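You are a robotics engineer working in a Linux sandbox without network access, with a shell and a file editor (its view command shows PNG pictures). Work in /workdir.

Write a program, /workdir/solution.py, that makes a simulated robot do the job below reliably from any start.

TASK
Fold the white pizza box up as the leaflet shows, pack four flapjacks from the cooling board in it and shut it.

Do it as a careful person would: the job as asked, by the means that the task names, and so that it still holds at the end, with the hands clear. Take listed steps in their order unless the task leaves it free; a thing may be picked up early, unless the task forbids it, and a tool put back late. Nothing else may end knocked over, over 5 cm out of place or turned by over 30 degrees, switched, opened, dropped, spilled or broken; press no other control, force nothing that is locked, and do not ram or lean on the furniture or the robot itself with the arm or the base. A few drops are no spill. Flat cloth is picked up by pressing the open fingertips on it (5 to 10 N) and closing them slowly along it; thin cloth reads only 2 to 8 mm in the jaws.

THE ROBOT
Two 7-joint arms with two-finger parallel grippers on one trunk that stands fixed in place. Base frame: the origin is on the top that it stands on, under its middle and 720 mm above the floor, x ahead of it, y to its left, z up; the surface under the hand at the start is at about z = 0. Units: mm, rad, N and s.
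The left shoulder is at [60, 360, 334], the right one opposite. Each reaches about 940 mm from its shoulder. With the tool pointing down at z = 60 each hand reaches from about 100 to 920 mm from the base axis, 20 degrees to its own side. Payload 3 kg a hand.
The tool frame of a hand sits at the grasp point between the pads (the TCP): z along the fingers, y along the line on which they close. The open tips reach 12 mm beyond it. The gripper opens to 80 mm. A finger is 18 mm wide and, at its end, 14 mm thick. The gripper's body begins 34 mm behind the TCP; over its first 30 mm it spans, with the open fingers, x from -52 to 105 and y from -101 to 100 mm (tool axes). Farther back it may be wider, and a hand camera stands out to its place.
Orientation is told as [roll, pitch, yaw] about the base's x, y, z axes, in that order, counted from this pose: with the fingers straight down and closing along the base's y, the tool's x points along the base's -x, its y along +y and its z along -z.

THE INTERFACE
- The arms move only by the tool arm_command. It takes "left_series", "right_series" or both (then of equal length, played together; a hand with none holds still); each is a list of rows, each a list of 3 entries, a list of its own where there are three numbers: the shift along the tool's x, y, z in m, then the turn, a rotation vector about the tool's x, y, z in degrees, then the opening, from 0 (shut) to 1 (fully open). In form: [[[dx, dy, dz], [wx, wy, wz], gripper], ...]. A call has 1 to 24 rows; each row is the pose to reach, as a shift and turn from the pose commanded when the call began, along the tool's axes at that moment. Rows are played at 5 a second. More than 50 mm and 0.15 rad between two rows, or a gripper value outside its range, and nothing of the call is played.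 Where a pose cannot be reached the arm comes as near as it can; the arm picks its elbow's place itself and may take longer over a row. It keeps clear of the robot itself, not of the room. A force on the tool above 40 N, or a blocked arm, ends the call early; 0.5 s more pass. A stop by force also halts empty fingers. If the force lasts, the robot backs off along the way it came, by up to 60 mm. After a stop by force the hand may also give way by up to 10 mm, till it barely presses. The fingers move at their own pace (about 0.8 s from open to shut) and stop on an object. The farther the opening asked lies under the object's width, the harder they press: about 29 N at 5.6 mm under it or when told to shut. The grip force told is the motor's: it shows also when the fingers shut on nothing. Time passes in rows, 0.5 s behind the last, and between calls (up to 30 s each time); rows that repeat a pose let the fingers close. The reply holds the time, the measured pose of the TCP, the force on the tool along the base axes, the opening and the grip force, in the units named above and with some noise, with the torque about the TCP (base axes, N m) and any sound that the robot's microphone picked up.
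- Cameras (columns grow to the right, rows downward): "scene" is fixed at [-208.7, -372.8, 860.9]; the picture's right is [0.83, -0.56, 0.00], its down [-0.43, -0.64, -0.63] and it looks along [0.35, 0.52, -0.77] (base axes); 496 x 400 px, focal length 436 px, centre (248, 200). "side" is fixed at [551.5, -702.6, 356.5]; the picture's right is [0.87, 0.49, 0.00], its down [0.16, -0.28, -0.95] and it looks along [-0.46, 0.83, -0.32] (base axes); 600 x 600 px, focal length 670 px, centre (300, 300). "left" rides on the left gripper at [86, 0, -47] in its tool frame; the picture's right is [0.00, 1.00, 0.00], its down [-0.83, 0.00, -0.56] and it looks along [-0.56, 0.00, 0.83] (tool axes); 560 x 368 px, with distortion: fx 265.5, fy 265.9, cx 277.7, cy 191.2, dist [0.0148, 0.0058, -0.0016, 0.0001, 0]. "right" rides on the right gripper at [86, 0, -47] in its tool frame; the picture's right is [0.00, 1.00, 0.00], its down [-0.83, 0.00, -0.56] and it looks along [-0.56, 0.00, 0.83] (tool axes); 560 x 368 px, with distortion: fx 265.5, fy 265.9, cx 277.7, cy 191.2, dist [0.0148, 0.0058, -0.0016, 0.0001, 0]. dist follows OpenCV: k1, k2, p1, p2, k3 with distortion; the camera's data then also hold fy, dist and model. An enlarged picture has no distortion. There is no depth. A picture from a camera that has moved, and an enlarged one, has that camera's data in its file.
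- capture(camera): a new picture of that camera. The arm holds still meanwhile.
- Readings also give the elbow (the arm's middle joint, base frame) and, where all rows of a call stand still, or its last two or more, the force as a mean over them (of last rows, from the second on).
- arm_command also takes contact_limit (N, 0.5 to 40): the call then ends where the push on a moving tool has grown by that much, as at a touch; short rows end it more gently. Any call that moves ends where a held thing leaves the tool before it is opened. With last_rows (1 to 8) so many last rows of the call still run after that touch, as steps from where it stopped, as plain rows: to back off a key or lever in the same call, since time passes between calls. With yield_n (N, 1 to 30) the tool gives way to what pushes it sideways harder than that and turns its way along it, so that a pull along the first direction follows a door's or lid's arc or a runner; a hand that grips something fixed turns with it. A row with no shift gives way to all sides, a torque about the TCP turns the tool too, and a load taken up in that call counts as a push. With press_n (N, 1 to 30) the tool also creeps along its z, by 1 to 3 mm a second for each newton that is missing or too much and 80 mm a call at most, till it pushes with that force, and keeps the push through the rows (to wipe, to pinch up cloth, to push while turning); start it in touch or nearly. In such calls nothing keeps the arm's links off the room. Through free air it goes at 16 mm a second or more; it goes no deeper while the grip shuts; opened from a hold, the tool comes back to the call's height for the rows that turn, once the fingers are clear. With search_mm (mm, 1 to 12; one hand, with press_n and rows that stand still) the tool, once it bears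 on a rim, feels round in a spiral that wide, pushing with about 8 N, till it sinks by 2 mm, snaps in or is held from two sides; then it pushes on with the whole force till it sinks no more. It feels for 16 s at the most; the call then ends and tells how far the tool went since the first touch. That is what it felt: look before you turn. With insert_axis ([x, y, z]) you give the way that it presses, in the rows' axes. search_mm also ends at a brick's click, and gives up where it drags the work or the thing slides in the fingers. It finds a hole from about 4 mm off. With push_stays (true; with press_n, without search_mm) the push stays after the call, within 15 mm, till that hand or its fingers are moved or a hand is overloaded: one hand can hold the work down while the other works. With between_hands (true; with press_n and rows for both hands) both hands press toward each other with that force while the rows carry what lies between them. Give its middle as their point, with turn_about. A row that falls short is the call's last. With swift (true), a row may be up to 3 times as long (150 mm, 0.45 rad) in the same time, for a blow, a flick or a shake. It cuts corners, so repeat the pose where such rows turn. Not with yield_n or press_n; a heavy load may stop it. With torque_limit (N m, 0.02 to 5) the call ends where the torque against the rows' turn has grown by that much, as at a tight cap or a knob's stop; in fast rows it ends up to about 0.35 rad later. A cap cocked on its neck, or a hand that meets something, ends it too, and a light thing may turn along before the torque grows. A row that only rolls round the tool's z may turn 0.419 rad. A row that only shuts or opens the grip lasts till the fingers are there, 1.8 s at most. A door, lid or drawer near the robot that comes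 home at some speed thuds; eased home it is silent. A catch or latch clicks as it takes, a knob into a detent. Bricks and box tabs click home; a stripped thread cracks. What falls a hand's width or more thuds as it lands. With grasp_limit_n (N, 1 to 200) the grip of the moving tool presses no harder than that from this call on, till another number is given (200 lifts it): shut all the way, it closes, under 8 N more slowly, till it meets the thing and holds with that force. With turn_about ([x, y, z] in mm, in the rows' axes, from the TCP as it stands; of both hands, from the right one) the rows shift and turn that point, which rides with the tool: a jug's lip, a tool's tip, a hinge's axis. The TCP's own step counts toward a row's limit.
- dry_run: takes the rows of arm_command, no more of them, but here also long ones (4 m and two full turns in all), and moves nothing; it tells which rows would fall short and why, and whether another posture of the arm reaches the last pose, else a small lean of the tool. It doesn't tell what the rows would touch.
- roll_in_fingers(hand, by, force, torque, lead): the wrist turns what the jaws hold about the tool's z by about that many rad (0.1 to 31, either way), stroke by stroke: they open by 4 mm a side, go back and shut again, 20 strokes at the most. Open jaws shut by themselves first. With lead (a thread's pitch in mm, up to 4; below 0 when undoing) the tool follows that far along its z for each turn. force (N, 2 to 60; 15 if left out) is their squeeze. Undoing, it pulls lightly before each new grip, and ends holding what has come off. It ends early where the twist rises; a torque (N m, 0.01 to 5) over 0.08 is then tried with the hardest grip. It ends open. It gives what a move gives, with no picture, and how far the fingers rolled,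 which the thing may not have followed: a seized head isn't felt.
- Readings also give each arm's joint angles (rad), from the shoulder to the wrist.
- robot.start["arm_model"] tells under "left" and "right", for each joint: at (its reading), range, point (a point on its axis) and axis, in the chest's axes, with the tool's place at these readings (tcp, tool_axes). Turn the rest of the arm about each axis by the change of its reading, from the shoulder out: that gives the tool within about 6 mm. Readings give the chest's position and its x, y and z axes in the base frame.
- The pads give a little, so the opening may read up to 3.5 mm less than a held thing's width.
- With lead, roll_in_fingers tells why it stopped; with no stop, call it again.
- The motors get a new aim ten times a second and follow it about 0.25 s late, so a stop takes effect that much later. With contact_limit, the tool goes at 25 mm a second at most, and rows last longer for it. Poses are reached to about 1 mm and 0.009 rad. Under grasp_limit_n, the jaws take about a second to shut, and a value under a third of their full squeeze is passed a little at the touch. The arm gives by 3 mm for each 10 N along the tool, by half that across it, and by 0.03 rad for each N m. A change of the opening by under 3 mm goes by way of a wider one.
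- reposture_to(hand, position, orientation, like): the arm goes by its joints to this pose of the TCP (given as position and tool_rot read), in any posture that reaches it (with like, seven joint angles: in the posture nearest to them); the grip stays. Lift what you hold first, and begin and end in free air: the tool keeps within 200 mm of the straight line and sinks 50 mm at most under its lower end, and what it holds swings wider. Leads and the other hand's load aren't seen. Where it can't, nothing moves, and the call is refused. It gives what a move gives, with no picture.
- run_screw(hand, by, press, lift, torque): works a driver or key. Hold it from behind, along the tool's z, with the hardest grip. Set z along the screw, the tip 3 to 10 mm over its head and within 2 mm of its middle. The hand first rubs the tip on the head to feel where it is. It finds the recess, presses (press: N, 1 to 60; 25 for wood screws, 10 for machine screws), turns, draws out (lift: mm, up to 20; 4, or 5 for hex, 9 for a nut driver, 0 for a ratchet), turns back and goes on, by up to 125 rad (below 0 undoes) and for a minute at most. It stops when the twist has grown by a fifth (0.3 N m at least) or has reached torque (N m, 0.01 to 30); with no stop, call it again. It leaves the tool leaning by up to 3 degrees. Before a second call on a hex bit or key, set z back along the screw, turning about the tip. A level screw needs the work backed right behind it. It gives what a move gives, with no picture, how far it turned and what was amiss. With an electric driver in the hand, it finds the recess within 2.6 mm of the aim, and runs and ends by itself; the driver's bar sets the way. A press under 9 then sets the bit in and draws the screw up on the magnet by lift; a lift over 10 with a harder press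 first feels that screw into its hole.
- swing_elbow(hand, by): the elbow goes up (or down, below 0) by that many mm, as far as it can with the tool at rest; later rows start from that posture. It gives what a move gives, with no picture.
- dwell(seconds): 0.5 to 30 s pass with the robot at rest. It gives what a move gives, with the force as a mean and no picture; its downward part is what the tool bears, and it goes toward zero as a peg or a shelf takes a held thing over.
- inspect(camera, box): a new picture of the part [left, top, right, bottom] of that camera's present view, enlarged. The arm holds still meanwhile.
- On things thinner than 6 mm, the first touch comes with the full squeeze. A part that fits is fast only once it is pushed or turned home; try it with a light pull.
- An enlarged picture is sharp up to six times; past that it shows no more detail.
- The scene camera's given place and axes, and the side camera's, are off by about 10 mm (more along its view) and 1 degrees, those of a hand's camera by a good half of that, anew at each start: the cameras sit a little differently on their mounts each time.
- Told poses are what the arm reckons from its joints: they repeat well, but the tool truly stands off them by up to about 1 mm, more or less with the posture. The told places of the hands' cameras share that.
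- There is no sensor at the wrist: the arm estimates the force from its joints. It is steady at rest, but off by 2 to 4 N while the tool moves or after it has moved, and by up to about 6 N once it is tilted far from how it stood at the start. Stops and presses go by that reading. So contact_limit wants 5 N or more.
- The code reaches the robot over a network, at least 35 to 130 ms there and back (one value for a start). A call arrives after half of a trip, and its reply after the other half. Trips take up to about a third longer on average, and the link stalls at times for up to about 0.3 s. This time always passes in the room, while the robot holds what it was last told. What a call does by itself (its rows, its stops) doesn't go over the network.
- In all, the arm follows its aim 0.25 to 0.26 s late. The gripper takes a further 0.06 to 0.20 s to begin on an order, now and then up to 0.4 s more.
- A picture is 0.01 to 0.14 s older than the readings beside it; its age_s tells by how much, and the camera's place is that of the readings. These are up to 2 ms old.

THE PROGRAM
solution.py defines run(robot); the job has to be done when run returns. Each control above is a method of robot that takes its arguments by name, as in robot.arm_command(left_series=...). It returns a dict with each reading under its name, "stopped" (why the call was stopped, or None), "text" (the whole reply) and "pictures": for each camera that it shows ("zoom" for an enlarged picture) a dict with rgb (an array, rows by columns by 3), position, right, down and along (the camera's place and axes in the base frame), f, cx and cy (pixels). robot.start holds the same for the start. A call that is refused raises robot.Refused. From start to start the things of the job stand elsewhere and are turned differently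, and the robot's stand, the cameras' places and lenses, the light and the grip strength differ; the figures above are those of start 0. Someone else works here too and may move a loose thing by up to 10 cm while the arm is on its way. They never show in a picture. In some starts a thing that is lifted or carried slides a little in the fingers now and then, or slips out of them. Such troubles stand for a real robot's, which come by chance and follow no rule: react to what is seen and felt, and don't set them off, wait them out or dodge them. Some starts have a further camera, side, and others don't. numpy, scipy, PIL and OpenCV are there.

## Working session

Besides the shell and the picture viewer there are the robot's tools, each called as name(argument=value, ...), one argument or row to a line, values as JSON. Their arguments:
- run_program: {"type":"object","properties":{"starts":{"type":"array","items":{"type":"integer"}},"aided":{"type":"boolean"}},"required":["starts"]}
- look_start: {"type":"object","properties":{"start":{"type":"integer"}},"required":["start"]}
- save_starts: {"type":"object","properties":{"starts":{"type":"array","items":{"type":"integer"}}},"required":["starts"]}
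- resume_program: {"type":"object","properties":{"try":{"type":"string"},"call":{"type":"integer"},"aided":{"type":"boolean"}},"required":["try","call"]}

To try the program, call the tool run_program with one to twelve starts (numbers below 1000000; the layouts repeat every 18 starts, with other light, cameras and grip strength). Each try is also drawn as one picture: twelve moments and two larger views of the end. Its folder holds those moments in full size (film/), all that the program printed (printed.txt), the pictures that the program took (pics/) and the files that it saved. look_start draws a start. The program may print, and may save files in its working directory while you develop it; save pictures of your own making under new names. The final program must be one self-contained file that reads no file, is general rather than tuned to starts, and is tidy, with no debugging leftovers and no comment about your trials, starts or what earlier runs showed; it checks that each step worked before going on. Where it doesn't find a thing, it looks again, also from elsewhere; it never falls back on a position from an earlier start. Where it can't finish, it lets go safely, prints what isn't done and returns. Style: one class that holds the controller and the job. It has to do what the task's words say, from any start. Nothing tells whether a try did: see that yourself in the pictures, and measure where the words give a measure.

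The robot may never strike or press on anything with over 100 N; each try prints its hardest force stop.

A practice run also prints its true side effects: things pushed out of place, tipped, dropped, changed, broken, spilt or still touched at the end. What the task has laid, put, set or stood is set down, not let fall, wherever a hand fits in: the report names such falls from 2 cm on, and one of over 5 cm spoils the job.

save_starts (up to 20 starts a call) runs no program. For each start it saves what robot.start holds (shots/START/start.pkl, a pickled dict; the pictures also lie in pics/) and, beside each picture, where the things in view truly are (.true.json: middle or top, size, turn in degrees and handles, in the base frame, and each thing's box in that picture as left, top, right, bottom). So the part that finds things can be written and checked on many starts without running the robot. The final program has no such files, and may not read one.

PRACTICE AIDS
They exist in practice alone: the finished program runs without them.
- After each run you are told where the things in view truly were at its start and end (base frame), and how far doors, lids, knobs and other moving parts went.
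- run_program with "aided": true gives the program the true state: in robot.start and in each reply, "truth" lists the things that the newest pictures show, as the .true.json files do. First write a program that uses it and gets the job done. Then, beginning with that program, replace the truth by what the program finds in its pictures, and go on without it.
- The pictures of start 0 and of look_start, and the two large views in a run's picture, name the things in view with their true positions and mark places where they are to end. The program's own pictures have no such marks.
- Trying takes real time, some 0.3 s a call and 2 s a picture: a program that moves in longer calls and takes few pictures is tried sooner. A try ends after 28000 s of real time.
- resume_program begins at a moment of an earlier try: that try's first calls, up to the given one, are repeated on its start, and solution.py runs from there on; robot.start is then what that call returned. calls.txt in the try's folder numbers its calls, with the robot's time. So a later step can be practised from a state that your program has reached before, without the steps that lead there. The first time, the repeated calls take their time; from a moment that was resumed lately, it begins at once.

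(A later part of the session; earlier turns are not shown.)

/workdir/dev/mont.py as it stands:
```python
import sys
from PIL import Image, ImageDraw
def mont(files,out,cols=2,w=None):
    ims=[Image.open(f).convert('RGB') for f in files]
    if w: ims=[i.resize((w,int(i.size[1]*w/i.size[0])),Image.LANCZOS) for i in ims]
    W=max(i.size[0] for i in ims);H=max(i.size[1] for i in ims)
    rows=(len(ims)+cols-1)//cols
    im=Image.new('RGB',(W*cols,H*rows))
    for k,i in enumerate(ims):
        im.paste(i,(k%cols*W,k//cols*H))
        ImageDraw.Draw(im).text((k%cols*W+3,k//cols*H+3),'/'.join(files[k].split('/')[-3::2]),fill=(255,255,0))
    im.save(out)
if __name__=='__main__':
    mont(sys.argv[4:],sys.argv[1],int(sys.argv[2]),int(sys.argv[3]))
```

```bash
cd /workdir/dev; ls; ls parts; cat parts/10_head.py parts/20_motion.py
```

```text
base.py
chk.py
fake.py
harness.py
kin.py
last.sh
mk.sh
mont.py
parts
scan.py
vis.py
10_head.py
20_motion.py
40_fold.py
45_lid.py
"""Fold a pizza box from its blank, pack four flapjacks in it and shut it.

Box frame: the origin is on the table under the middle of the box's floor,
u points to the lid, v to the left and z up. Lengths are in mm, angles in degrees.
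"""
import re

import cv2
import numpy as np
from scipy.optimize import least_squares
from scipy.spatial.transform import Rotation

OTHER = {"left": "right", "right": "left"}
SIDE = {"left": 1, "right": -1}
DOWN = np.diag([-1.0, 1.0, -1.0])

# A fingertip: half its width, its thickness, and its reach beyond the TCP.
TIP_X, TIP_Y, TIP_Z = 8.8, 13.3, 12.0

# The card.
CARD = 3.0
WALL = 38.0
SIDE_V = 76.0
END_U = 81.5
EAR_U = 78.5
BACK = 38.5
LID = 153.0
WING_V = 72.0
TUCK = 29.0

# Angles of the back wall and the lid: as they spring back, while the wings are folded, and for packing.
LID_UP = (51.0, 44.0)
LID_BACK = (44.0, 26.0)
LID_OPEN = (22.0, 12.0)

# Where both arms reach all round the blank.
WORK_PLACE = (320.0, -112.0)


class Trouble(Exception):
    """A step could not be done."""


def vec(*values):
    return np.array(values, float)


def cos(angle):
    return np.cos(np.radians(angle))


def sin(angle):
    return np.sin(np.radians(angle))


def rot(axis, angle):
    return Rotation.from_euler(axis, angle, degrees=True).as_matrix()


def tool(yaw, lean=0.0, roll=0.0):
    """Axes of a hand that points down; it leans toward its camera, which is at -u for yaw 0."""
    return rot("z", yaw) @ rot("y", -lean) @ rot("x", roll) @ DOWN


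def lid_point(wall, lid, height, depth=0.0):
    """A point `height` up the lid and `depth` inside it, for these angles of the back wall and the lid."""
    return vec(END_U + BACK * cos(wall) + height * cos(wall + lid) - depth * sin(wall + lid), 0,
               CARD / 2 + BACK * sin(wall) + height * sin(wall + lid) + depth * cos(wall + lid))


POSTURE = {
    "left side": (1.0, 0.2, 0.0, 2.7, 0.0, 0.2, -0.6),
    "right side": (-0.5, 0.3, 0.6, 2.8, -1.4, 0.2, -0.2),
    "right holds side": (-0.1, 0.3, 0.4, 2.6, -2.2, -0.2, 0.8),
    "left holds side": (0.6, 0.4, 0.4, 2.5, 0.1, 0.1, -0.8),
    "left holds front": (1.7, 0.4, -0.4, 2.4, -0.1, 0.3, 1.4),
    "right ears": (-1.1, 0.8, 1.2, 2.6, -1.3, 0.8, -1.9),
    "right holds back": (-0.7, 0.8, 1.1, 2.4, -1.0, 0.8, -1.9),
    "left rolls": (1.3, 0.3, 0.0, 2.5, 0.0, 0.4, -0.2),
}


class PizzaBoxJob:
    def __init__(self, robot):
        self.robot = robot
        self.now = robot.start
        self.aim = {hand: self.pose(hand) for hand in SIDE}
        self.jaw = {hand: min(80.0, self.now[hand + "_grip_width"]) for hand in SIDE}
        self.rows = []
        self.set_box(*WORK_PLACE, 0.0)

    # ---- moving ----

    def set_box(self, x, y, yaw):
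        self.origin, self.yaw, self.axes = vec(x, y, 0), yaw, rot("z", yaw)

    def pose(self, hand):
        turn = Rotation.from_euler("xyz", self.now[hand + "_tool_rot"]).as_matrix()
        return vec(*self.now[hand + "_position"]), turn @ DOWN

    def place(self, hand):
        """The measured TCP in the box frame."""
        return self.axes.T @ (self.pose(hand)[0] - self.origin)

    def force(self, hand):
        """The force on the tool in the box frame."""
        return self.axes.T @ vec(*self.now.get(hand + "_mean force", self.now[hand + "_ft_force"]))

    def to_base(self, hand, point=None, axes=None, jaw=None, speed=200.0, rest=0):
        """Queue a straight move to a pose in the base frame, and `rest` rows of standing there."""
        start, start_axes, start_jaw = self.rows[-1] if self.rows else (*self.aim[hand], self.jaw[hand])
        shift = np.zeros(3) if point is None else vec(*point) - start
        turn = np.zeros(3) if axes is None else Rotation.from_matrix(start_axes.T @ axes).as_rotvec()
        opening = 0.0 if jaw is None else jaw - start_jaw
        count = max(1, int(np.ceil(max(np.linalg.norm(shift) * 5 / speed, np.linalg.norm(turn) / 0.145))))
        for row in range(1, count + rest + 1):
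            part = min(1.0, row / count)
            self.rows.append((start + part * shift, start_axes @ Rotation.from_rotvec(part * turn).as_matrix(),
                              start_jaw + part * opening))

    def to(self, hand, point=None, axes=None, **how):
        """Queue a straight move to a pose in the box frame."""
        self.to_base(hand, None if point is None else self.origin + self.axes @ vec(*point),
                     None if axes is None else self.axes @ axes, **how)

    def by(self, hand, shift, **how):
        """Queue a shift along the box's axes."""
        start = self.rows[-1][0] if self.rows else self.aim[hand][0]
        self.to_base(hand, start + self.axes @ vec(*shift), **how)

    def play(self, hand, may_stop=False, **options):
        """Play the queued rows; tell whether they ran to their end."""
        rows, self.rows = self.rows, []
        while rows:
            part = rows[:24]
            start, start_axes = self.aim[hand]
            series = [[(start_axes.T @ (point - start) / 1000).tolist(),
                       Rotation.from_matrix(start_axes.T @ axes).as_rotvec(degrees=True).tolist(),
                       float(np.clip(jaw / 80, 0, 1))] for point, axes, jaw in part]
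            self.now = self.robot.arm_command(**{hand + "_series": series}, **options)
            self.aim[hand], self.jaw[hand] = part[-1][:2], part[-1][2]
            stop = self.now["stopped"] or ("out of reach" in self.now["text"] and "out of reach")
            if stop or "press_n" in options:
                self.aim[hand] = self.pose(hand)
            if stop and may_stop:
                return False
            parted = re.search(r"row (\d+) .*held thing left", self.now["text"])
            if parted:
                # Card that parts from one finger while it is being folded is no reason to stop.
                done = int(parted.group(1))
                self.to_base(hand, *part[done - 1])
                rows, self.rows = self.rows + rows[done:], []
            elif stop:
                raise Trouble(f"the {hand} hand was held up: {stop}")
            else:
                rows = rows[24:]
        return True

    def settle(self, hand, tries=2):
        """Play the queued rows, which end in free air, and take out what error is left."""
        point, axes, _ = self.rows[-1]
        self.play(hand)
        for _ in range(tries):
            at, at_axes = self.pose(hand)
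            if np.abs(at - point).max() < 0.4 and Rotation.from_matrix(at_axes.T @ axes).magnitude() < 0.01:
                break
            self.aim[hand] = at, at_axes
            self.to_base(hand, point, axes, rest=1)
            self.play(hand)

    def posture(self, hand, point, axes, like):
        """Go by the joints to a pose in the box frame, in the arm posture nearest to `like`."""
        point, axes = self.origin + self.axes @ vec(*point), self.axes @ axes
        self.now = self.robot.reposture_to(hand=hand, position=point.tolist(), like=list(like),
                                           orientation=Rotation.from_matrix(axes @ DOWN).as_euler("xyz").tolist())
        self.aim[hand] = self.pose(hand) if self.now["stopped"] else (point, axes)
        if self.now["stopped"]:
            raise Trouble(f"the {hand} arm was held up: {self.now['stopped']}")

    def touch(self, hand, shift, speed=4.0, limit=5.0):
        """Feel along `shift`; give the place of the TCP at the touch, or None."""
        start, axes = self.aim[hand]
        self.by(hand, shift, speed=speed)
        if self.play(hand, may_stop=True, contact_limit=limit):
            return None
        way = self.axes @ vec(*shift) / np.linalg.norm(shift)
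        self.aim[hand] = start + way * ((self.pose(hand)[0] - start) @ way), axes
        return self.place(hand)
```

```bash
cd /workdir/dev; cat parts/40_fold.py parts/45_lid.py; cat harness.py mk.sh last.sh
```

```text
    # ---- folding ----

    def felt(self, hand, way, least, free):
        """Whether the tool, pushing along `way`, meets at least that much more force than `free`."""
        return (free - self.force(hand)) @ vec(*way) >= least

    def clear_hands(self):
        self.to_base("right", (400, -125, 250), DOWN)
        self.play("right")
        at = self.pose("left")[0]
        self.to_base("left", (at[0] - 20, at[1], max(at[2], 350)), DOWN)
        self.to_base("left", (330, 200, 350))
        self.to_base("left", (250, 130, 260), tool(-45))
        self.play("left")

    def draw_blank(self):
        """Hook two fingertips into the floor's slots and draw the blank to the work place."""
        axes = tool(0, -35)
        edge = axes @ vec(-TIP_X, 0, TIP_Z)
        self.to("right", vec(-60, 0, 60) - edge, axes, jaw=70)
        self.to("right", vec(-80, 0, CARD + 3) - edge, speed=100)
        self.settle("right", 1)
        top = self.touch("right", (0, 0, -8))
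        self.by("right", (8, 0, -2.2), speed=8)
        self.play("right")
        hook = vec(-73, 0, 0) - edge
        hook[2] = top[2] - 2
        self.set_box(*WORK_PLACE, 0.0)
        self.to("right", hook, axes, speed=40)
        self.play("right")
        self.by("right", (-3, 0, 10), speed=50)
        self.to("right", (30, 0, 120))
        self.play("right")

    def hold(self, hand, u, v, axes, like, push=28.0):
        """Press the card to the table with two open fingertips, and keep pressing."""
        low = TIP_Z * -axes[2, 2] + TIP_X * abs(axes[2, 0]) + CARD
        self.to(hand, (u, v, 90), axes, jaw=64)
        self.play(hand)
        self.posture(hand, (u, v, 80), axes, like)
        self.to(hand, (u, v, low + 3), speed=120, rest=1)
        self.to(hand, (u, v, low - 1), speed=5)
        self.play(hand, may_stop=True)
        self.to(hand, rest=4)
        self.play(hand, press_n=push, push_stays=True)

    def let_go(self, hand, height=70.0):
        """End a press and lift the hand."""
        self.by(hand, (0, 0, height), rest=1)
        self.play(hand)
        self.aim[hand] = self.pose(hand)

    def fold_over(self, hand, hinge, yaw, width, most, like):
        """Lift a flat panel by its edge and bend it over by `most`, so that it springs back to upright."""
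        out = rot("z", yaw) @ vec(-1, 0, 0)

        def corner(reach, z, lean=0.0, **how):
            axes = tool(yaw, lean)
            self.to(hand, vec(*hinge, z + table) + reach * out - axes @ vec(-TIP_X, 0, TIP_Z), axes, **how)

        table = 0.0
        corner(width + 6, 60, jaw=0)
        self.play(hand)
        self.posture(hand, vec(*hinge, 50) + (width + 6 + TIP_X) * out, tool(yaw), like)
        corner(width + 5, 3, speed=100)
        self.settle(hand, 1)
        table = self.touch(hand, (0, 0, -7), speed=3.5)[2] - TIP_Z
        corner(width + 4, 0.6)
        self.settle(hand, 1)
        corner(width - 6, 0.6, speed=12)
        self.play(hand)
        for angle in range(8, 57, 8):
            corner((width - 6) * cos(angle), 0.6 + (width - 5) * sin(angle))
        self.to(hand, rest=3)
        self.play(hand)
        corner(width - 4, 0.8 * width, speed=60)
        corner(width + 4, 0.5 * width)
        corner(width + 4, 3, rest=1)
        corner(width - 4, 3, speed=15)
        self.play(hand)
        for angle in range(20, 60, 10):
            corner(width * cos(angle) - 2, max(3, width * sin(angle) - 8.5))
        for angle in range(54, most + 1, 3):
            lean, arm = np.clip(angle - 60, 0, 10), width - 9
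            if angle + lean < 90:
                corner(width * cos(angle) + 1.5 * sin(angle) - 10 * sin(lean), width * sin(angle) - 8.5, lean)
            else:
                corner(arm * cos(angle) + 1.5 * sin(angle), 1.5 + arm * sin(angle) - 1.5 * cos(angle), lean)
        self.play(hand)
        self.now = self.robot.dwell(seconds=12)
        corner(-0.3 * width, width - 6, 10, speed=40)
        corner(4, width - 2, 10, speed=40)
        corner(20, 50)
        self.play(hand)

    def fold_ears(self, hand, end, most=150):
        """Sweep the two ears at one end (+1 back, -1 front) inward, well past square."""
        axes, side = tool(90 + 90 * end), 87.0
        for sign in (1, -1):
            def finger(angle, z, gap=0.0, **how):
                along = vec(end * cos(angle), -sign * sin(angle), 0)
                normal = vec(end * sin(angle), sign * cos(angle), 0)
                jaw = np.interp(angle, (0, 60), (80, 50))
                height = np.interp(angle, (70, 110), (35, 19))
                hinge = vec(end * EAR_U, sign * (SIDE_V + height * cos(side)), z + TIP_Z)
                off = CARD / 2 + gap + TIP_X * abs(normal[0]) + TIP_Y / 2 * abs(normal[1])
                self.to(hand, hinge + 30 * along + off * normal - vec(0, sign * (jaw + TIP_Y) / 2, 0), axes,
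                        jaw=jaw, **how)

            finger(-25, 50, gap=4, rest=1)
            finger(-25, 20, gap=4, speed=100, rest=1)
            for angle in np.linspace(-25, most, 20):
                finger(angle, 20)
            self.to(hand, rest=5)
            self.play(hand)
            finger(most - 25, 24)
            finger(most - 50, 34)
            finger(most - 70, 55, speed=60)
            self.play(hand)

    def roll_front(self):
        hand = "left"

        def back(u, z, v, jaw=0.0, **how):
            axes = tool(-90)
            self.to(hand, vec(u, v, z + table) - axes @ vec(0, jaw / 2 + TIP_Y, TIP_Z), axes, jaw=jaw, **how)

        table = 0.0
        back(-END_U - 86, 60, 0)
        self.play(hand)
        self.posture(hand, (-END_U - 86 - TIP_Y, 0, 50), tool(-90), POSTURE["left rolls"])
        back(-END_U - 85, 3, 0, speed=100)
        self.settle(hand, 1)
        table = self.touch(hand, (0, 0, -7), speed=3.5)[2] - TIP_Z
        back(-END_U - 84, 0.5, 0)
        self.settle(hand, 1)
        back(-END_U - 74, 0.5, 0, speed=12)
        self.play(hand)
        for angle in range(6, 66, 6):
            back(-END_U - WALL - 35 * cos(angle), 0.5 + 36 * sin(angle), 0)
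        self.to(hand, rest=3)
        self.play(hand)
        back(-END_U - 66, 42, 0, speed=40)
        back(-END_U - 86, 34, 0, speed=60)
        back(-END_U - 86, 6, 0, rest=1)
        back(-END_U - 72, 6, 0, speed=25)
        self.play(hand)
        for angle in range(15, 91, 5):
            back(-END_U - 73 * cos(angle), 75 * sin(angle) - 9, np.clip((angle - 60) * 1.5, 0, 44), np.clip((angle - 60) * 1.2, 0, 34))
        self.play(hand)
        for angle in range(10, 91, 10):
            reach = np.interp(angle, (60, 90), (36, 44))
            back(-END_U + reach * sin(angle) - 1.5 * cos(angle), 39.5 + reach * cos(angle) + 1.5 * sin(angle), 44,
                 np.interp(angle, (30, 90), (34, 46)), speed=25)
        self.play(hand)
        for part in ((10, 20), (30, 40), (50, 60)):
            for angle in part:
                reach = np.interp(angle, (0, 60), (25, 33))
                pad = -75.5 + reach * cos(angle) + 1.5 * sin(angle)
                back(pad + TIP_Y, 39.3 - reach * sin(angle) + 1.5 * cos(angle), 44,
                     pad - np.interp(angle, (0, 25, 55), (-97, -90, -83.5)), speed=15)
            self.play(hand)
        back(-62 + TIP_Y, 9, 44, 21, speed=10)
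        self.play(hand)
        back(-72 + TIP_Y, 9, 44, 10, speed=8)
        self.play(hand)
        self.to(hand, jaw=0, rest=3)
        self.play(hand)
    def slide_box(self, x, y, yaw=0.0):
        """Slide the box over the table by the left hand's grip on its front wall."""
        point, axes = self.aim["left"]
        point, axes = self.axes.T @ (point - self.origin), self.axes.T @ axes
        self.set_box(x, y, yaw)
        self.to("left", point, axes, speed=50, rest=1)
        self.play("left")

    def raise_lid(self):
        """Lift the far end of the blank, stand the lid up, and push the back wall up under it."""
        hand, hinge, length = "right", END_U + BACK, LID + TUCK

        def corner(u, z, lean=0.0, **how):
            axes = tool(180, lean)
            self.to(hand, vec(u, 0, z + table) - axes @ vec(-TIP_X, 0, TIP_Z), axes, **how)

        table = 0.0
        corner(hinge + length + 6, 70, jaw=0)
        corner(hinge + length + 6, 3, speed=100)
        self.settle(hand, 1)
        table = self.touch(hand, (0, 0, -7), speed=3.5)[2] - TIP_Z
        corner(hinge + length + 5, 0.6)
        self.settle(hand, 1)
        edge = self.touch(hand, (-14, 0, 0), speed=5, limit=6)
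        reach = edge[0] - TIP_X - hinge - 2
        for angle in (0, 1, 2, *range(4, 31, 2)):
            corner(hinge + reach * cos(angle), 0.6 + (reach + 2) * sin(angle), speed=40)
        self.to(hand, rest=6)
        self.play(hand)
        for angle in range(28, 17, -2):
            corner(hinge + (reach + 1) * cos(angle), 0.6 + (reach + 3) * sin(angle))
        corner(hinge + length + 6, 50, speed=40)
        corner(hinge + length + 6, 3, rest=1)
        corner(hinge + reach, 3, speed=20)
        self.play(hand)
        for angle in range(3, 97, 3):
            arm = length - 3 - 16 * sin(angle) ** 2
            corner(hinge + arm * cos(angle) + 1.5 * sin(angle), max(3, arm * sin(angle)),
                   np.interp(angle, (50, 90), (0, 32)), speed=60)
        self.play(hand)
        corner(hinge - 1, 128, 30, speed=100)
        corner(hinge + 6, 10.2, 30, speed=100, rest=1)
        corner(hinge - 3, 10.2, 30, speed=15)
        self.play(hand)
        for angle in range(16, 101, 4):
            corner(END_U + (BACK - 2) * cos(angle), CARD / 2 + (BACK - 1) * sin(angle), 32, speed=25)
        self.play(hand)
        self.now = self.robot.dwell(seconds=12)
        for angle in range(96, 50, -6):
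            corner(END_U + (BACK + 3) * cos(angle), CARD / 2 + (BACK + 3) * sin(angle), 32)
        corner(hinge + 45, 60, 32, speed=60)
        self.play(hand)

    def fold_wing(self, sign, standing):
        """Pinch a wing of the standing lid from above and turn it in, while the lid leans back."""
        hand = "right"

        def pinch(angle, lid=LID_BACK, height=134.0, **how):
            turn = rot("y", 90 - sum(lid)) @ rot("z", sign * angle)
            self.to(hand, lid_point(*lid, height) + vec(0, sign * WING_V, 0) + turn @ vec(0, sign * 23, 0),
                    turn @ tool(90, -sign * 14), **how)

        pinch(0, standing, 215, jaw=80)
        pinch(0, standing, speed=120)
        pinch(0, jaw=20, speed=100, rest=1)
        self.play(hand)
        self.to(hand, jaw=0, rest=2)
        self.play(hand)
        for angle in range(5, 101, 5):
            pinch(angle)
        self.play(hand)
        self.now = self.robot.dwell(seconds=10)
        for angle in range(95, 54, -5):
            pinch(angle)
        self.to(hand, jaw=10, rest=3)
        pinch(55, height=215, speed=100)
        self.play(hand)

    def fold_flap(self):
        """Pinch the flap from above and bend it in, while the lid leans back."""
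        hand = "right"

        def pinch(angle, back, height=26.0, **how):
            lid = vec(*LID_BACK) + back * (vec(*LID_OPEN) - LID_BACK)
            turn = rot("y", 90 - sum(lid) - angle)
            self.to(hand, lid_point(*lid, LID) + turn @ vec(0, -20, height), turn @ tool(90), **how)

        pinch(0, -0.1, 75, jaw=80)
        pinch(0, -0.1, speed=120)
        pinch(0, 0, jaw=20, rest=2)
        self.play(hand)
        self.to(hand, jaw=0, rest=2)
        self.play(hand)
        for angle in range(5, 106, 5):
            pinch(angle, min(1, angle / 80))
        self.play(hand)
        self.now = self.robot.dwell(seconds=10)
        for angle in range(100, 59, -5):
            pinch(angle, 1)
        self.to(hand, jaw=30, rest=3)
        self.by(hand, (0, 0, 80), speed=80)
        self.play(hand)



# ================= dev harness =================
import pickle, re, sys, traceback
np.set_printoptions(precision=1,suppress=True,linewidth=200)
STD=re.compile(r'^(clock|(left|right)_(position|tool_rot|ft_force|torque|grip_width|grip_force|joint angles|elbow):|chest|(left|right) joints allow)')
class Spy:
    def __init__(s,robot): s.r=robot; s.start=robot.start; s.Refused=robot.Refused; s.n=0; s.hist=[]; s.seen={}; s.job=None; s.last=robot.start; s.quiet=False
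    def tr(s,r):
        o=[]
        for t in r.get('truth') or []:
            if t['name']=='white pizza box':
                x=np.array([*t['centre'],t['yaw']+90,t['tilt']])
                if np.abs(s.seen.get('box',x+9)-x).max()>1.1: o.append('BOX(%d,%d,%d y%d t%d)'%tuple(x)); s.seen['box']=x
            elif 'now' in t and 'pizza' in t['name']:
                k=''.join(w[0] for w in t['name'][16:].split())
                if abs(s.seen.get(k,0)-t['now'])>0.9: o.append('%s=%.0f'%(k,t['now'])); s.seen[k]=t['now']
        T={t['name'][16:]:t for t in r.get('truth') or [] if 'pizza' in t['name']}
        if 'lid' in T and 'back wall' not in T and '' in T:
            d=np.array(T['lid']['centre'])-T['lid']['pivot']; b=np.degrees(np.arctan2(d[2],d[0]))%360; b=(b if b<270 else b-360)-T['lid']['now']
            if abs(s.seen.get('bw',0)-b)>1.5: o.append('bw~%.0f'%b); s.seen['bw']=b
        return ' '.join(sorted(o))
    def __getattr__(s,name):
        def call(**kw):
            r=getattr(s.r,name)(**kw); s.n+=1; j=s.job
            if 'truth' in r: s.last=r
            f=sys._getframe(1)
            while f.f_code.co_name in('play','settle','touch','posture','wait','look'): f=f.f_back
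            s.hist.append({k:v for k,v in r.items() if k!='pictures'})
            if s.quiet: return r
            hs=[h for h in SIDE if h+'_series' in kw or kw.get('hand')==h or name=='dwell']
            x=' / '.join(l for l in r['text'].split('\n') if not STD.match(l) and 'stops so far' not in l and 'mean force' not in l and 'still pressing' not in l) if hs else ''
            x=re.sub(r'stopped in row (\d+) .*as much as was asked.*?tool got',r'TOUCH\1',x).replace('out of reach, approached as far as the arm can','OOR')
            print(s.n,f.f_code.co_name[:11],'' if name=='arm_command' else name[:4],'t%.0f'%r.get('clock',0),*['%s%s F%s w%.1f'%(h[0].upper(),j.axes.T@(vec(*r[h+'_position'])-j.origin),(j.axes.T@vec(*r.get(h+'_mean force',r[h+'_ft_force']))).round().astype(int),r[h+'_grip_width']) for h in hs],s.tr(r),x)
            return r
        return call
class Dev(PizzaBoxJob):
    def __init__(s,robot):
        spy=Spy(robot); spy.job=s; super().__init__(spy)
    def true_box(s):
        T={t['name']:t for t in s.robot.last['truth']}; t=T['white pizza box']; yaw=t['yaw']+90
        ys=[np.degrees(np.arctan2(u['axis'][1],u['axis'][0])) for n,u in T.items() if n[16:] in('back wall','lid','lid flap','left side','right side','front wall')]
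        if ys: yaw+=np.mean([(y-yaw+45)%90-45 for y in ys])
        return t['centre'][0],t['centre'][1],yaw
    def frame(s): s.set_box(*s.true_box())
    def snap(s,cam,p=None,r=150):
        if p is None: return s.robot.capture(camera=cam)
        c=CAMS[cam]; d=s.origin+s.axes@vec(*p)-c['position']; z=d@c['along']; u=c['cx']+c['f']*(d@c['right'])/z; v=c['cy']+c['f']*(d@c['down'])/z; k=c['f']*r/z
        return s.robot.inspect(camera=cam,box=[int(max(0,u-k)),int(max(0,v-k)),int(min(2*c['cx'],u+k)),int(min(2*c['cy'],v+k))])
CAMS={'scene':dict(position=vec(-208.7,-372.8,860.9),right=vec(.83,-.56,0),down=vec(-.43,-.64,-.63),along=vec(.35,.52,-.77),f=436,cx=248,cy=200),
      'side':dict(position=vec(551.5,-702.6,356.5),right=vec(.87,.49,0),down=vec(.16,-.28,-.95),along=vec(-.46,.83,-.32),f=670,cx=300,cy=300)}
def run(robot):
    j=Dev(robot)
    try: test(j)
    except Exception: traceback.print_exc(limit=-2,file=sys.stdout)
    pickle.dump(j.robot.hist,open('hist.pkl','wb'))
    print(' '*3000)
#!/bin/bash
# build a dev solution: parts + harness + test from stdin
cd /workdir; cat dev/parts/*.py dev/harness.py - > solution.py; python3 -m py_compile solution.py
#!/bin/bash
# show last run: log + montage
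d=$(ls -d runs/* | tail -1); echo $d; sed 's/ *$//' $d/printed.txt | cut -c1-${3:-330}
f=$(ls $d/pics/*.png 2>/dev/null | grep -v /000_); [ -n "$f" ] && python3 dev/mont.py /tmp/a.png ${1:-3} ${2:-0} $f
tail -n1 $d/calls.txt
```

```bash
cd /workdir/dev; cat /tmp/s.py; cat fake.py scan.py kin.py vis.py
```

```text
from scan import *
box(0,0,0)
d=pickle.load(open('/workdir/shots/0/start.pkl','rb'))
for park in [((300,480,330),T(0)),((250,560,300),T(30)),((60,700,300),T(60))]:
  ql,e=ik('left',d['left_joint angles'],V(*park[0]),park[1],200); print('park',park[0],ql,e)
  setq('left',ql,80); print(md(G['left'],G['w'],skipw))
  for p,yaw in [((48,134),-90),((48,134),-97),((98,134),-90),((98,134),90),((48,226),90),((48,226),97),((98,226),90),((202,226),90),((152,134),90)]:
    A=options('right',[((*p,120),T(yaw)),((*p,28),T(yaw))],72); res=[]
    for Q,m,c in A:
        setq('left',ql,80); dd=(99,)
        for x in Q: setq('right',x,72); dd=min(dd,md(G['left'],G['right']))
        res.append((min(dd[0],50)+100*min(m,.3)-15*abs(Q[0][2]),dd,c,round(m,2),Q[0].round(1).tolist()))
    res.sort(key=lambda r:-r[0])
    for r in res[:1]: print('  ',p,yaw,*r[1:])
"""kinematic dry run of solution.py: clearances and joint margins per call"""
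import sys; sys.path.insert(0,'/workdir/dev'); sys.path.insert(0,'/workdir')
from kin import *
import kin
def nm(i): return M.geom(i).name
def skipw(a,b): return (b=='w_table' and a[-2:] in('l0','t1','t2','f1','f2','l1')) or a[-2:] in ('l0','l1','l2') or (b in('w_cakes','w_board') and a[-2:] in('t1','t2','f1','f2'))
def md(A,Bq,skip=None):
    best=(99,'','')
    for i in A:
        for j in Bq:
            if np.linalg.norm(D.geom_xpos[i]-D.geom_xpos[j])-M.geom_rbound[i]-M.geom_rbound[j]>best[0]/1000: continue
            if skip and skip(NM[i],NM[j]): continue
            d=mujoco.mj_geomDistance(M,D,i,j,0.1,None)*1000
            if d<best[0] and d!=0: best=(round(d),NM[i],NM[j])
    return best
NM=[nm(i) for i in range(M.ngeom)]
def clear(h):
    return md(G['left'],G['right']),md(G[h],G['w'],skipw)
class Fake:
    Refused=ValueError
    def __init__(s,start=0,box=None,verbose=True):
        d=pickle.load(open(f'/workdir/shots/{start}/start.pkl','rb'))
        s.q={h:np.array(d[h+'_joint angles']) for h in OFF}; s.w={h:80 for h in OFF}; s.cmd={h:fk(h,s.q[h]) for h in OFF}; s.t=0; s.box=box; s.verbose=verbose; s.log=[]
        s.start=s.reply()
    def reply(s,stopped=None):
        r={'stopped':stopped,'text':'','clock':s.t,'truth':[{'name':'white pizza box','centre':[*s.box[:2],2],'yaw':s.box[2]-90,'tilt':0}]}
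        for h in OFF:
            p,R=s.cmd[h]; r[h+'_position']=p; r[h+'_tool_rot']=R2rpy(R); r[h+'_grip_width']=s.w[h]; r[h+'_ft_force']=[0,0,0]; r[h+'_joint angles']=s.q[h]
        return r
    def begin(s): s.a=(99,'',''); s.b=(99,'',''); s.m=(9,0); s.e=0
    def check(s,h):
        for k in OFF: setq(k,s.q[k],s.w[k])
        a,b=clear(h); s.a=min(s.a,a); s.b=min(s.b,b)
        m=np.minimum(s.q[h]-LIM[:,0],LIM[:,1]-s.q[h]); s.m=min(s.m,(round(m.min(),2),m.argmin()+1))
    def end(s,h,kind):
        f=sys._getframe(3)
        while f.f_code.co_name in('play','settle','touch','posture','wait','look'): f=f.f_back
        s.log.append((f.f_code.co_name,h,s.a,s.b,s.m,s.e))
        bad=s.a[0]<15 or s.b[0]<10 or s.m[0]<.1 or s.e>.5
        if s.verbose and (bad or s.verbose>1): print('%4.0f'%s.t,f.f_code.co_name[:12],f.f_lineno,h[0],kind,'arms',*s.a,'| world',*s.b,'| j%d %.2f'%s.m[::-1],'ERR %.0f'%s.e if s.e>.5 else '',np.array2string(s.q[h],precision=2))
    def arm_command(s,left_series=None,right_series=None,**kw):
        h='left' if left_series else 'right'; p0,Ra=s.cmd[h]; s.begin()
        rows=left_series or right_series
        if 'contact_limit' in kw: rows=rows[:max(1,len(rows)//2)]
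        for d,w,g in rows:
            p,R=p0+Ra@V(*d)*1000,Ra@Rot.from_rotvec(w,degrees=True).as_matrix()
            for P in B.seg(None,s.cmd[h],(p,R),15,.05): s.q[h],e=ik(h,s.q[h],*P)
            s.cmd[h]=(p,R); s.w[h]=g*80; s.e=max(s.e,e); s.check(h); s.t+=.2
        s.t+=.6; s.end(h,'')
        return s.reply('touch' if 'contact_limit' in kw else None)
    def reposture_to(s,hand,position,orientation,like):
        s.begin(); s.cmd[hand]=(V(*position),rpy2R(orientation)); q0=s.q[hand]; q,s.e=ik(hand,like,*s.cmd[hand],it=100)
        for k in np.linspace(0,1,15): s.q[hand]=q0+(q-q0)*k; s.check(hand)
        s.t+=3; s.end(hand,'POST'); return s.reply()
    def dwell(s,seconds): s.t+=seconds; return s.reply()
    def capture(s,**k): return s.reply()
    inspect=capture
if __name__=='__main__':
    import solution as S
    a=[float(x) for x in sys.argv[1:]]+[1,0,0,0,0][len(sys.argv)-1:]
    f=Fake(int(a[1]),(S.WORK_PLACE[0]+a[2],S.WORK_PLACE[1]+a[3],a[4]),int(a[0])); j=S.Dev(f); j.robot.quiet=True; j.fake=True; j.felt=lambda *a,**k:True
    S.test(j); print('time',round(f.t))
from fake import *
np.set_printoptions(precision=2)
O=V(320,-108,0); BX=np.eye(3)
def box(x,y,a): O[:2]=x,y; BX[:]=Rz(a)
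def T(yaw,lean=0,roll=0): return Rz(yaw)@Ry(-lean)@Rx(roll)@R0
SH={'left':V(60,360),'right':V(60,-360)}
def family(h,p,R):
    m=1 if h=='right' else -1
    az=np.arctan2(p[1]-SH[h][1],p[0]-60)*m; out=[]
    yaw=np.arctan2(-R[1,0],-R[0,0])
    if h=='right' and yaw<-1.0: yaw+=2*np.pi
    if h=='left' and yaw>2.4: yaw-=2*np.pi
    for q3 in np.arange(-1.4,1.41,.2):
        best=None
        for q5,q6 in((0,.5),(1.2,.4),(-1.2,.4),(2.2,.4),(-2.2,.4),(0,-.2),(1,-.2),(-1,-.2)):
            q=np.array([az-q3,.4,q3,2.5,q5,q6,az-m*yaw-q5]); W=np.ones(7); W[2]=0
            q,e=ik(h,np.clip(q,LIM[:,0],LIM[:,1]),p,R,60,W)
            if e<.3 and not any(np.abs(q-o).max()<.05 for o in out): out.append(q)
    return out
def follow(h,q,path):
    Q=[q]
    for a,b in zip(path,path[1:]):
        for k,P in enumerate(B.seg(None,a,b,15,.05)):
            q,e=ik(h,q,*P)
            if e>.5: return None
            if k%3==2: Q.append(q)
        Q.append(q)
    return Q
def marg(Q): Q=np.array(Q); return np.minimum(Q-LIM[:,0],LIM[:,1]-Q).min()
def options(h,path,w):
    path=[(O+BX@V(*p),BX@R) for p,R in path]; out=[]
    for q in family(h,*path[0]):
        Q=follow(h,q,path)
        if Q is None or marg(Q)<.08: continue
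        c=(99,)
        for x in Q: setq(h,x,w); c=min(c,md(G[h],G['w'],skipw))
        out.append((Q,marg(Q),c))
    return out
def scan(h,path,hold,w=0,wh=64,n=3):
    o='left' if h=='right' else 'right'
    A=options(h,path,w); Bo=options(o,hold,wh); res=[]
    for Q,m,c in A:
        for Qh,mh,ch in Bo:
            setq(o,Qh[-1],wh); d=(99,)
            for x in Q: setq(h,x,w); d=min(d,md(G['left'],G['right']))
            sc=min(d[0],60)+min(c[0],40)+min(ch[0],40)+100*min(m,.4)+100*min(mh,.4)-5*abs(Q[0][4])-5*abs(Qh[0][4])-10*abs(Q[0][2])-10*abs(Qh[0][2])
            res.append((sc,d,c,ch,m,mh,Q[0],Qh[0]))
    res.sort(key=lambda r:-r[0]); print(h,len(A),len(Bo))
    for r in res[:n]: print('  ',*r[1],'|',*r[2],'|',*r[3],'| m %.2f %.2f'%r[4:6],r[6].round(1).tolist(),r[7].round(1).tolist())
import numpy as np, pickle, mujoco
from scipy.spatial.transform import Rotation as Rot
from base import *
AM=pickle.load(open('/workdir/shots/0/start.pkl','rb'))['arm_model']
LIM=np.array(AM['right']['range'])
def arm_xml(h):
    m=1 if h=='right' else -1
    return f'''<body name="{h}0" pos="0.06 {-0.36*m} 0.001">
 <geom name="{h}_l0" type="capsule" fromto="0 0 0.03 0 0 0.1" size="0.075"/>
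 <body pos="0 0 0.333"><joint name="{h}1"/><geom name="{h}_l1" type="capsule" fromto="0 0 -0.2 0 0 -0.05" size="0.06"/>
 <body quat="1 -1 0 0"><joint name="{h}2"/><geom name="{h}_l2" type="capsule" fromto="0 0 -0.07 0 0 0.07" size="0.06"/>
 <body pos="0 -0.316 0" quat="1 1 0 0"><joint name="{h}3"/><geom name="{h}_l3" type="capsule" fromto="0 0 -0.22 0 0 -0.07" size="0.06"/>
 <body pos="0.0825 0 0" quat="1 1 0 0"><joint name="{h}4"/><geom name="{h}_l4" type="capsule" fromto="0 0 -0.06 0 0 0.06" size="0.058"/>
 <body pos="-0.0825 0.384 0" quat="1 -1 0 0"><joint name="{h}5"/><geom name="{h}_l5a" type="capsule" fromto="0 0 -0.31 0 0 -0.21" size="0.058"/>
   <geom name="{h}_l5b" type="capsule" fromto="0 0.06 -0.2 0 0.095 -0.04" size="0.03"/><geom name="{h}_l5c" type="cylinder" fromto="0 0.015 0 0 0.125 0" size="0.049"/>
 <body quat="1 1 0 0"><joint name="{h}6"/><geom name="{h}_l6a" type="cylinder" fromto="0 0 -0.02 0 0 0.05" size="0.048"/><geom name="{h}_l6b" type="cylinder" fromto="0.088 -0.052 0 0.088 0.08 0" size="0.044"/>
   <geom name="{h}_l6c" type="capsule" fromto="0 0 0.005 0.088 0.02 0" size="0.045"/>
 <body pos="0.088 0 0" quat="1 1 0 0"><joint name="{h}7"/><geom name="{h}_l7" type="cylinder" fromto="0 0 0.05 0 0 0.107" size="0.044"/>
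 <body name="{h}_tcp" pos="0 0 0.207" euler="0 0 180">
   <geom name="{h}_nub" type="box" pos="0 0.06 -0.125" size="0.03 0.028 0.018"/>
   <geom name="{h}_hand" type="mesh" mesh="hand"/>
   <geom name="{h}_bbox" type="box" pos="-0.04 0 -0.06" size="0.012 0.02 0.018"/>
   <geom name="{h}_cam" type="box" pos="0.087 0 -0.067" euler="0 -34 0" size="0.014 0.014 0.014"/>
   <geom name="{h}_stalk" type="capsule" fromto="0.03 0 -0.092 0.08 0 -0.07" size="0.007"/>
   <body><joint name="{h}f1" type="slide" axis="0 1 0"/><geom name="{h}_f1" type="mesh" mesh="fing"/><geom name="{h}_t1" type="box" pos="0 0.0067 0.0033" size="0.0088 0.0067 0.0087"/></body>
   <body euler="0 0 180"><joint name="{h}f2" type="slide" axis="0 1 0"/><geom name="{h}_f2" type="mesh" mesh="fing"/><geom name="{h}_t2" type="box" pos="0 0.0067 0.0033" size="0.0088 0.0067 0.0087"/></body>
 </body></body></body></body></body></body></body></body></body>'''
def vs(L): return ' '.join('%g'%(c/1000) for p in L for c in p)
HAND=[(sx*x,sy*y,z) for sx in(-1,1) for sy in(-1,1) for x,y,z in((17,96,-34),(21,101,-42),(28,99,-95),(28,88,-106))]
FING=[(sx*x,y,z) for sx in(-1,1) for x,y,z in((9,9,-5.4),(9,15,-5.4),(10.5,25,-22),(10.5,25,-34),(10.5,11,-34))]
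XML=f'''<mujoco><compiler angle="degree"/><default><geom contype="0" conaffinity="0"/></default><asset><mesh name="hand" vertex="{vs(HAND)}"/><mesh name="fing" vertex="{vs(FING)}"/></asset><worldbody>
<geom name="w_table" type="box" pos="0.3 0 -0.02" size="0.4 0.8 0.02"/>
<geom name="w_foot" type="cylinder" fromto="0 0 0 0 0 0.09" size="0.05"/>
<geom name="w_bracket" type="box" pos="-0.01 0 0.10" size="0.085 0.035 0.015"/>
<geom name="w_pole" type="capsule" fromto="0 0 0.1 -0.12 0 0.9" size="0.022"/>
<geom name="w_board" type="box" pos="0.125 0.18 0.004" size="0.12 0.11 0.004"/>
<geom name="w_cakes" type="box" pos="0.125 0.18 0.019" size="0.105 0.072 0.011"/>
<geom name="w_sill" type="box" pos="0.65 -0.48 0.012" size="0.05 0.3 0.014"/><geom name="w_frame" type="box" pos="0.7 -0.5 0.4" size="0.04 0.3 0.4"/><geom name="w_wall" type="box" pos="0.75 0 0.5" size="0.05 0.8 0.5"/>
<geom name="w_leaflet" type="mesh" mesh="leaf"/>
{arm_xml('left')}{arm_xml('right')}</worldbody><asset><mesh name="leaf" vertex="{vs([(x,y,z) for y in (68,530) for x,z in ((325 if y<100 else 295,0),(570,0),(475 if y<100 else 445,265),(540,265))])}"/></asset></mujoco>'''
M=mujoco.MjModel.from_xml_string(XML); D=mujoco.MjData(M)
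def std(h,q):
    m=1 if h=='right' else -1
    return np.array([m*q[0],q[1],m*q[2],-q[3],m*q[4],np.pi-q[5],m*q[6]])
SG={h:np.array([m,1,m,-1,m,-1,m]) for h,m in(('right',1),('left',-1))}
OFF={'left':0,'right':9}
def setq(h,q,w=None):
    D.qpos[OFF[h]:OFF[h]+7]=std(h,q)
    if w is not None: D.qpos[OFF[h]+7:OFF[h]+9]=w/2000
    mujoco.mj_kinematics(M,D)
def fk(h,q):
    setq(h,q); b=D.body(h+'_tcp'); return b.xpos*1000,b.xmat.reshape(3,3).copy()
def jac(h):
    p=D.body(h+'_tcp').xpos; a=D.xaxis[OFF[h]:OFF[h]+7]; c=D.xanchor[OFF[h]:OFF[h]+7]
    return np.r_[np.cross(a,p-c).T,a.T]*SG[h]
G={k:[i for i in range(M.ngeom) if M.geom(i).name.startswith(k)] for k in('left','right','w')}
def mind(A,Bq,skip=None):
    best=(200,'','')
    for i in A:
        for j in Bq:
            if np.linalg.norm(D.geom_xpos[i]-D.geom_xpos[j])-M.geom_rbound[i]-M.geom_rbound[j]>best[0]/1000: continue
            if skip and skip(M.geom(i).name,M.geom(j).name): continue
            d=mujoco.mj_geomDistance(M,D,i,j,0.2,None)*1000
            if d<best[0]: best=(round(d,1),M.geom(i).name,M.geom(j).name)
    return best
def ik(h,q,p,R,it=30,W=np.ones(7)):
    q=np.array(q,float)
    for k in range(it):
        a,A=fk(h,q); e=np.r_[(p-a)/1000,Rot.from_matrix(R@A.T).as_rotvec()]
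        if np.abs(e).max()<2e-5: break
        J=jac(h)*W
        for _ in range(3):
            d=W*(J.T@np.linalg.solve(J@J.T+1e-5*np.eye(6),e)); d*=min(1,.3/np.abs(d).max())
            bad=(q+d<LIM[:,0])|(q+d>LIM[:,1])
            if not bad.any(): break
            J[:,bad]=0
        q=np.clip(q+d,LIM[:,0],LIM[:,1])
    return q,np.linalg.norm(e[:3])*1000+np.linalg.norm(e[3:])*200
import numpy as np, cv2, json
from PIL import Image
def load(f):
    f=f[:-4] if f.endswith('.png') else f
    p=json.load(open(f+'.json'))
    for k in ('position','right','down','along'): p[k]=np.array(p[k])
    p['rgb']=np.array(Image.open(f+'.png').convert('RGB')); return p
def proj(p,X):
    d=np.asarray(X,float)-p['position']; z=d@p['along']; x=d@p['right']/z; y=d@p['down']/z
    if p.get('dist') is not None:
        k1,k2,p1,p2,k3=p['dist']; r=x*x+y*y; k=1+r*(k1+r*(k2+r*k3))
        x,y=x*k+2*p1*x*y+p2*(r+2*x*x),y*k+p1*(r+2*y*y)+2*p2*x*y
    return np.stack([p['cx']+p['f']*x,p['cy']+p.get('fy',p['f'])*y],-1)
def rect(p,o,a,b,ar,br,s):
    A,Bb=np.meshgrid(np.arange(ar[0],ar[1],1/s),np.arange(br[0],br[1],1/s))
    X=np.array(o)+A[...,None]*np.array(a)+Bb[...,None]*np.array(b)
    uv=(proj(p,X)-0.5).astype(np.float32)
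    return cv2.remap(p['rgb'],uv[...,0],uv[...,1],cv2.INTER_LINEAR)
def grid(im,ar,br,s,step=10):
    o=im.copy()
    for a in range(int(np.ceil(ar[0]/step))*step,ar[1],step):
        x=int((a-ar[0])*s); cv2.line(o,(x,0),(x,im.shape[0]),(0,255,255),1)
    for a in range(int(np.ceil(br[0]/step))*step,br[1],step):
        x=int((a-br[0])*s); cv2.line(o,(0,x),(im.shape[1],x),(0,255,255),1)
    o=cv2.addWeighted(o,.3,im,.7,0)
    for a in range(int(np.ceil(ar[0]/step))*step,ar[1],step): cv2.putText(o,str(a),(int((a-ar[0])*s),10),0,.35,(255,255,0))
    for a in range(int(np.ceil(br[0]/step))*step,br[1],step): cv2.putText(o,str(a),(0,int((a-br[0])*s)),0,.35,(255,255,0))
    return o
```

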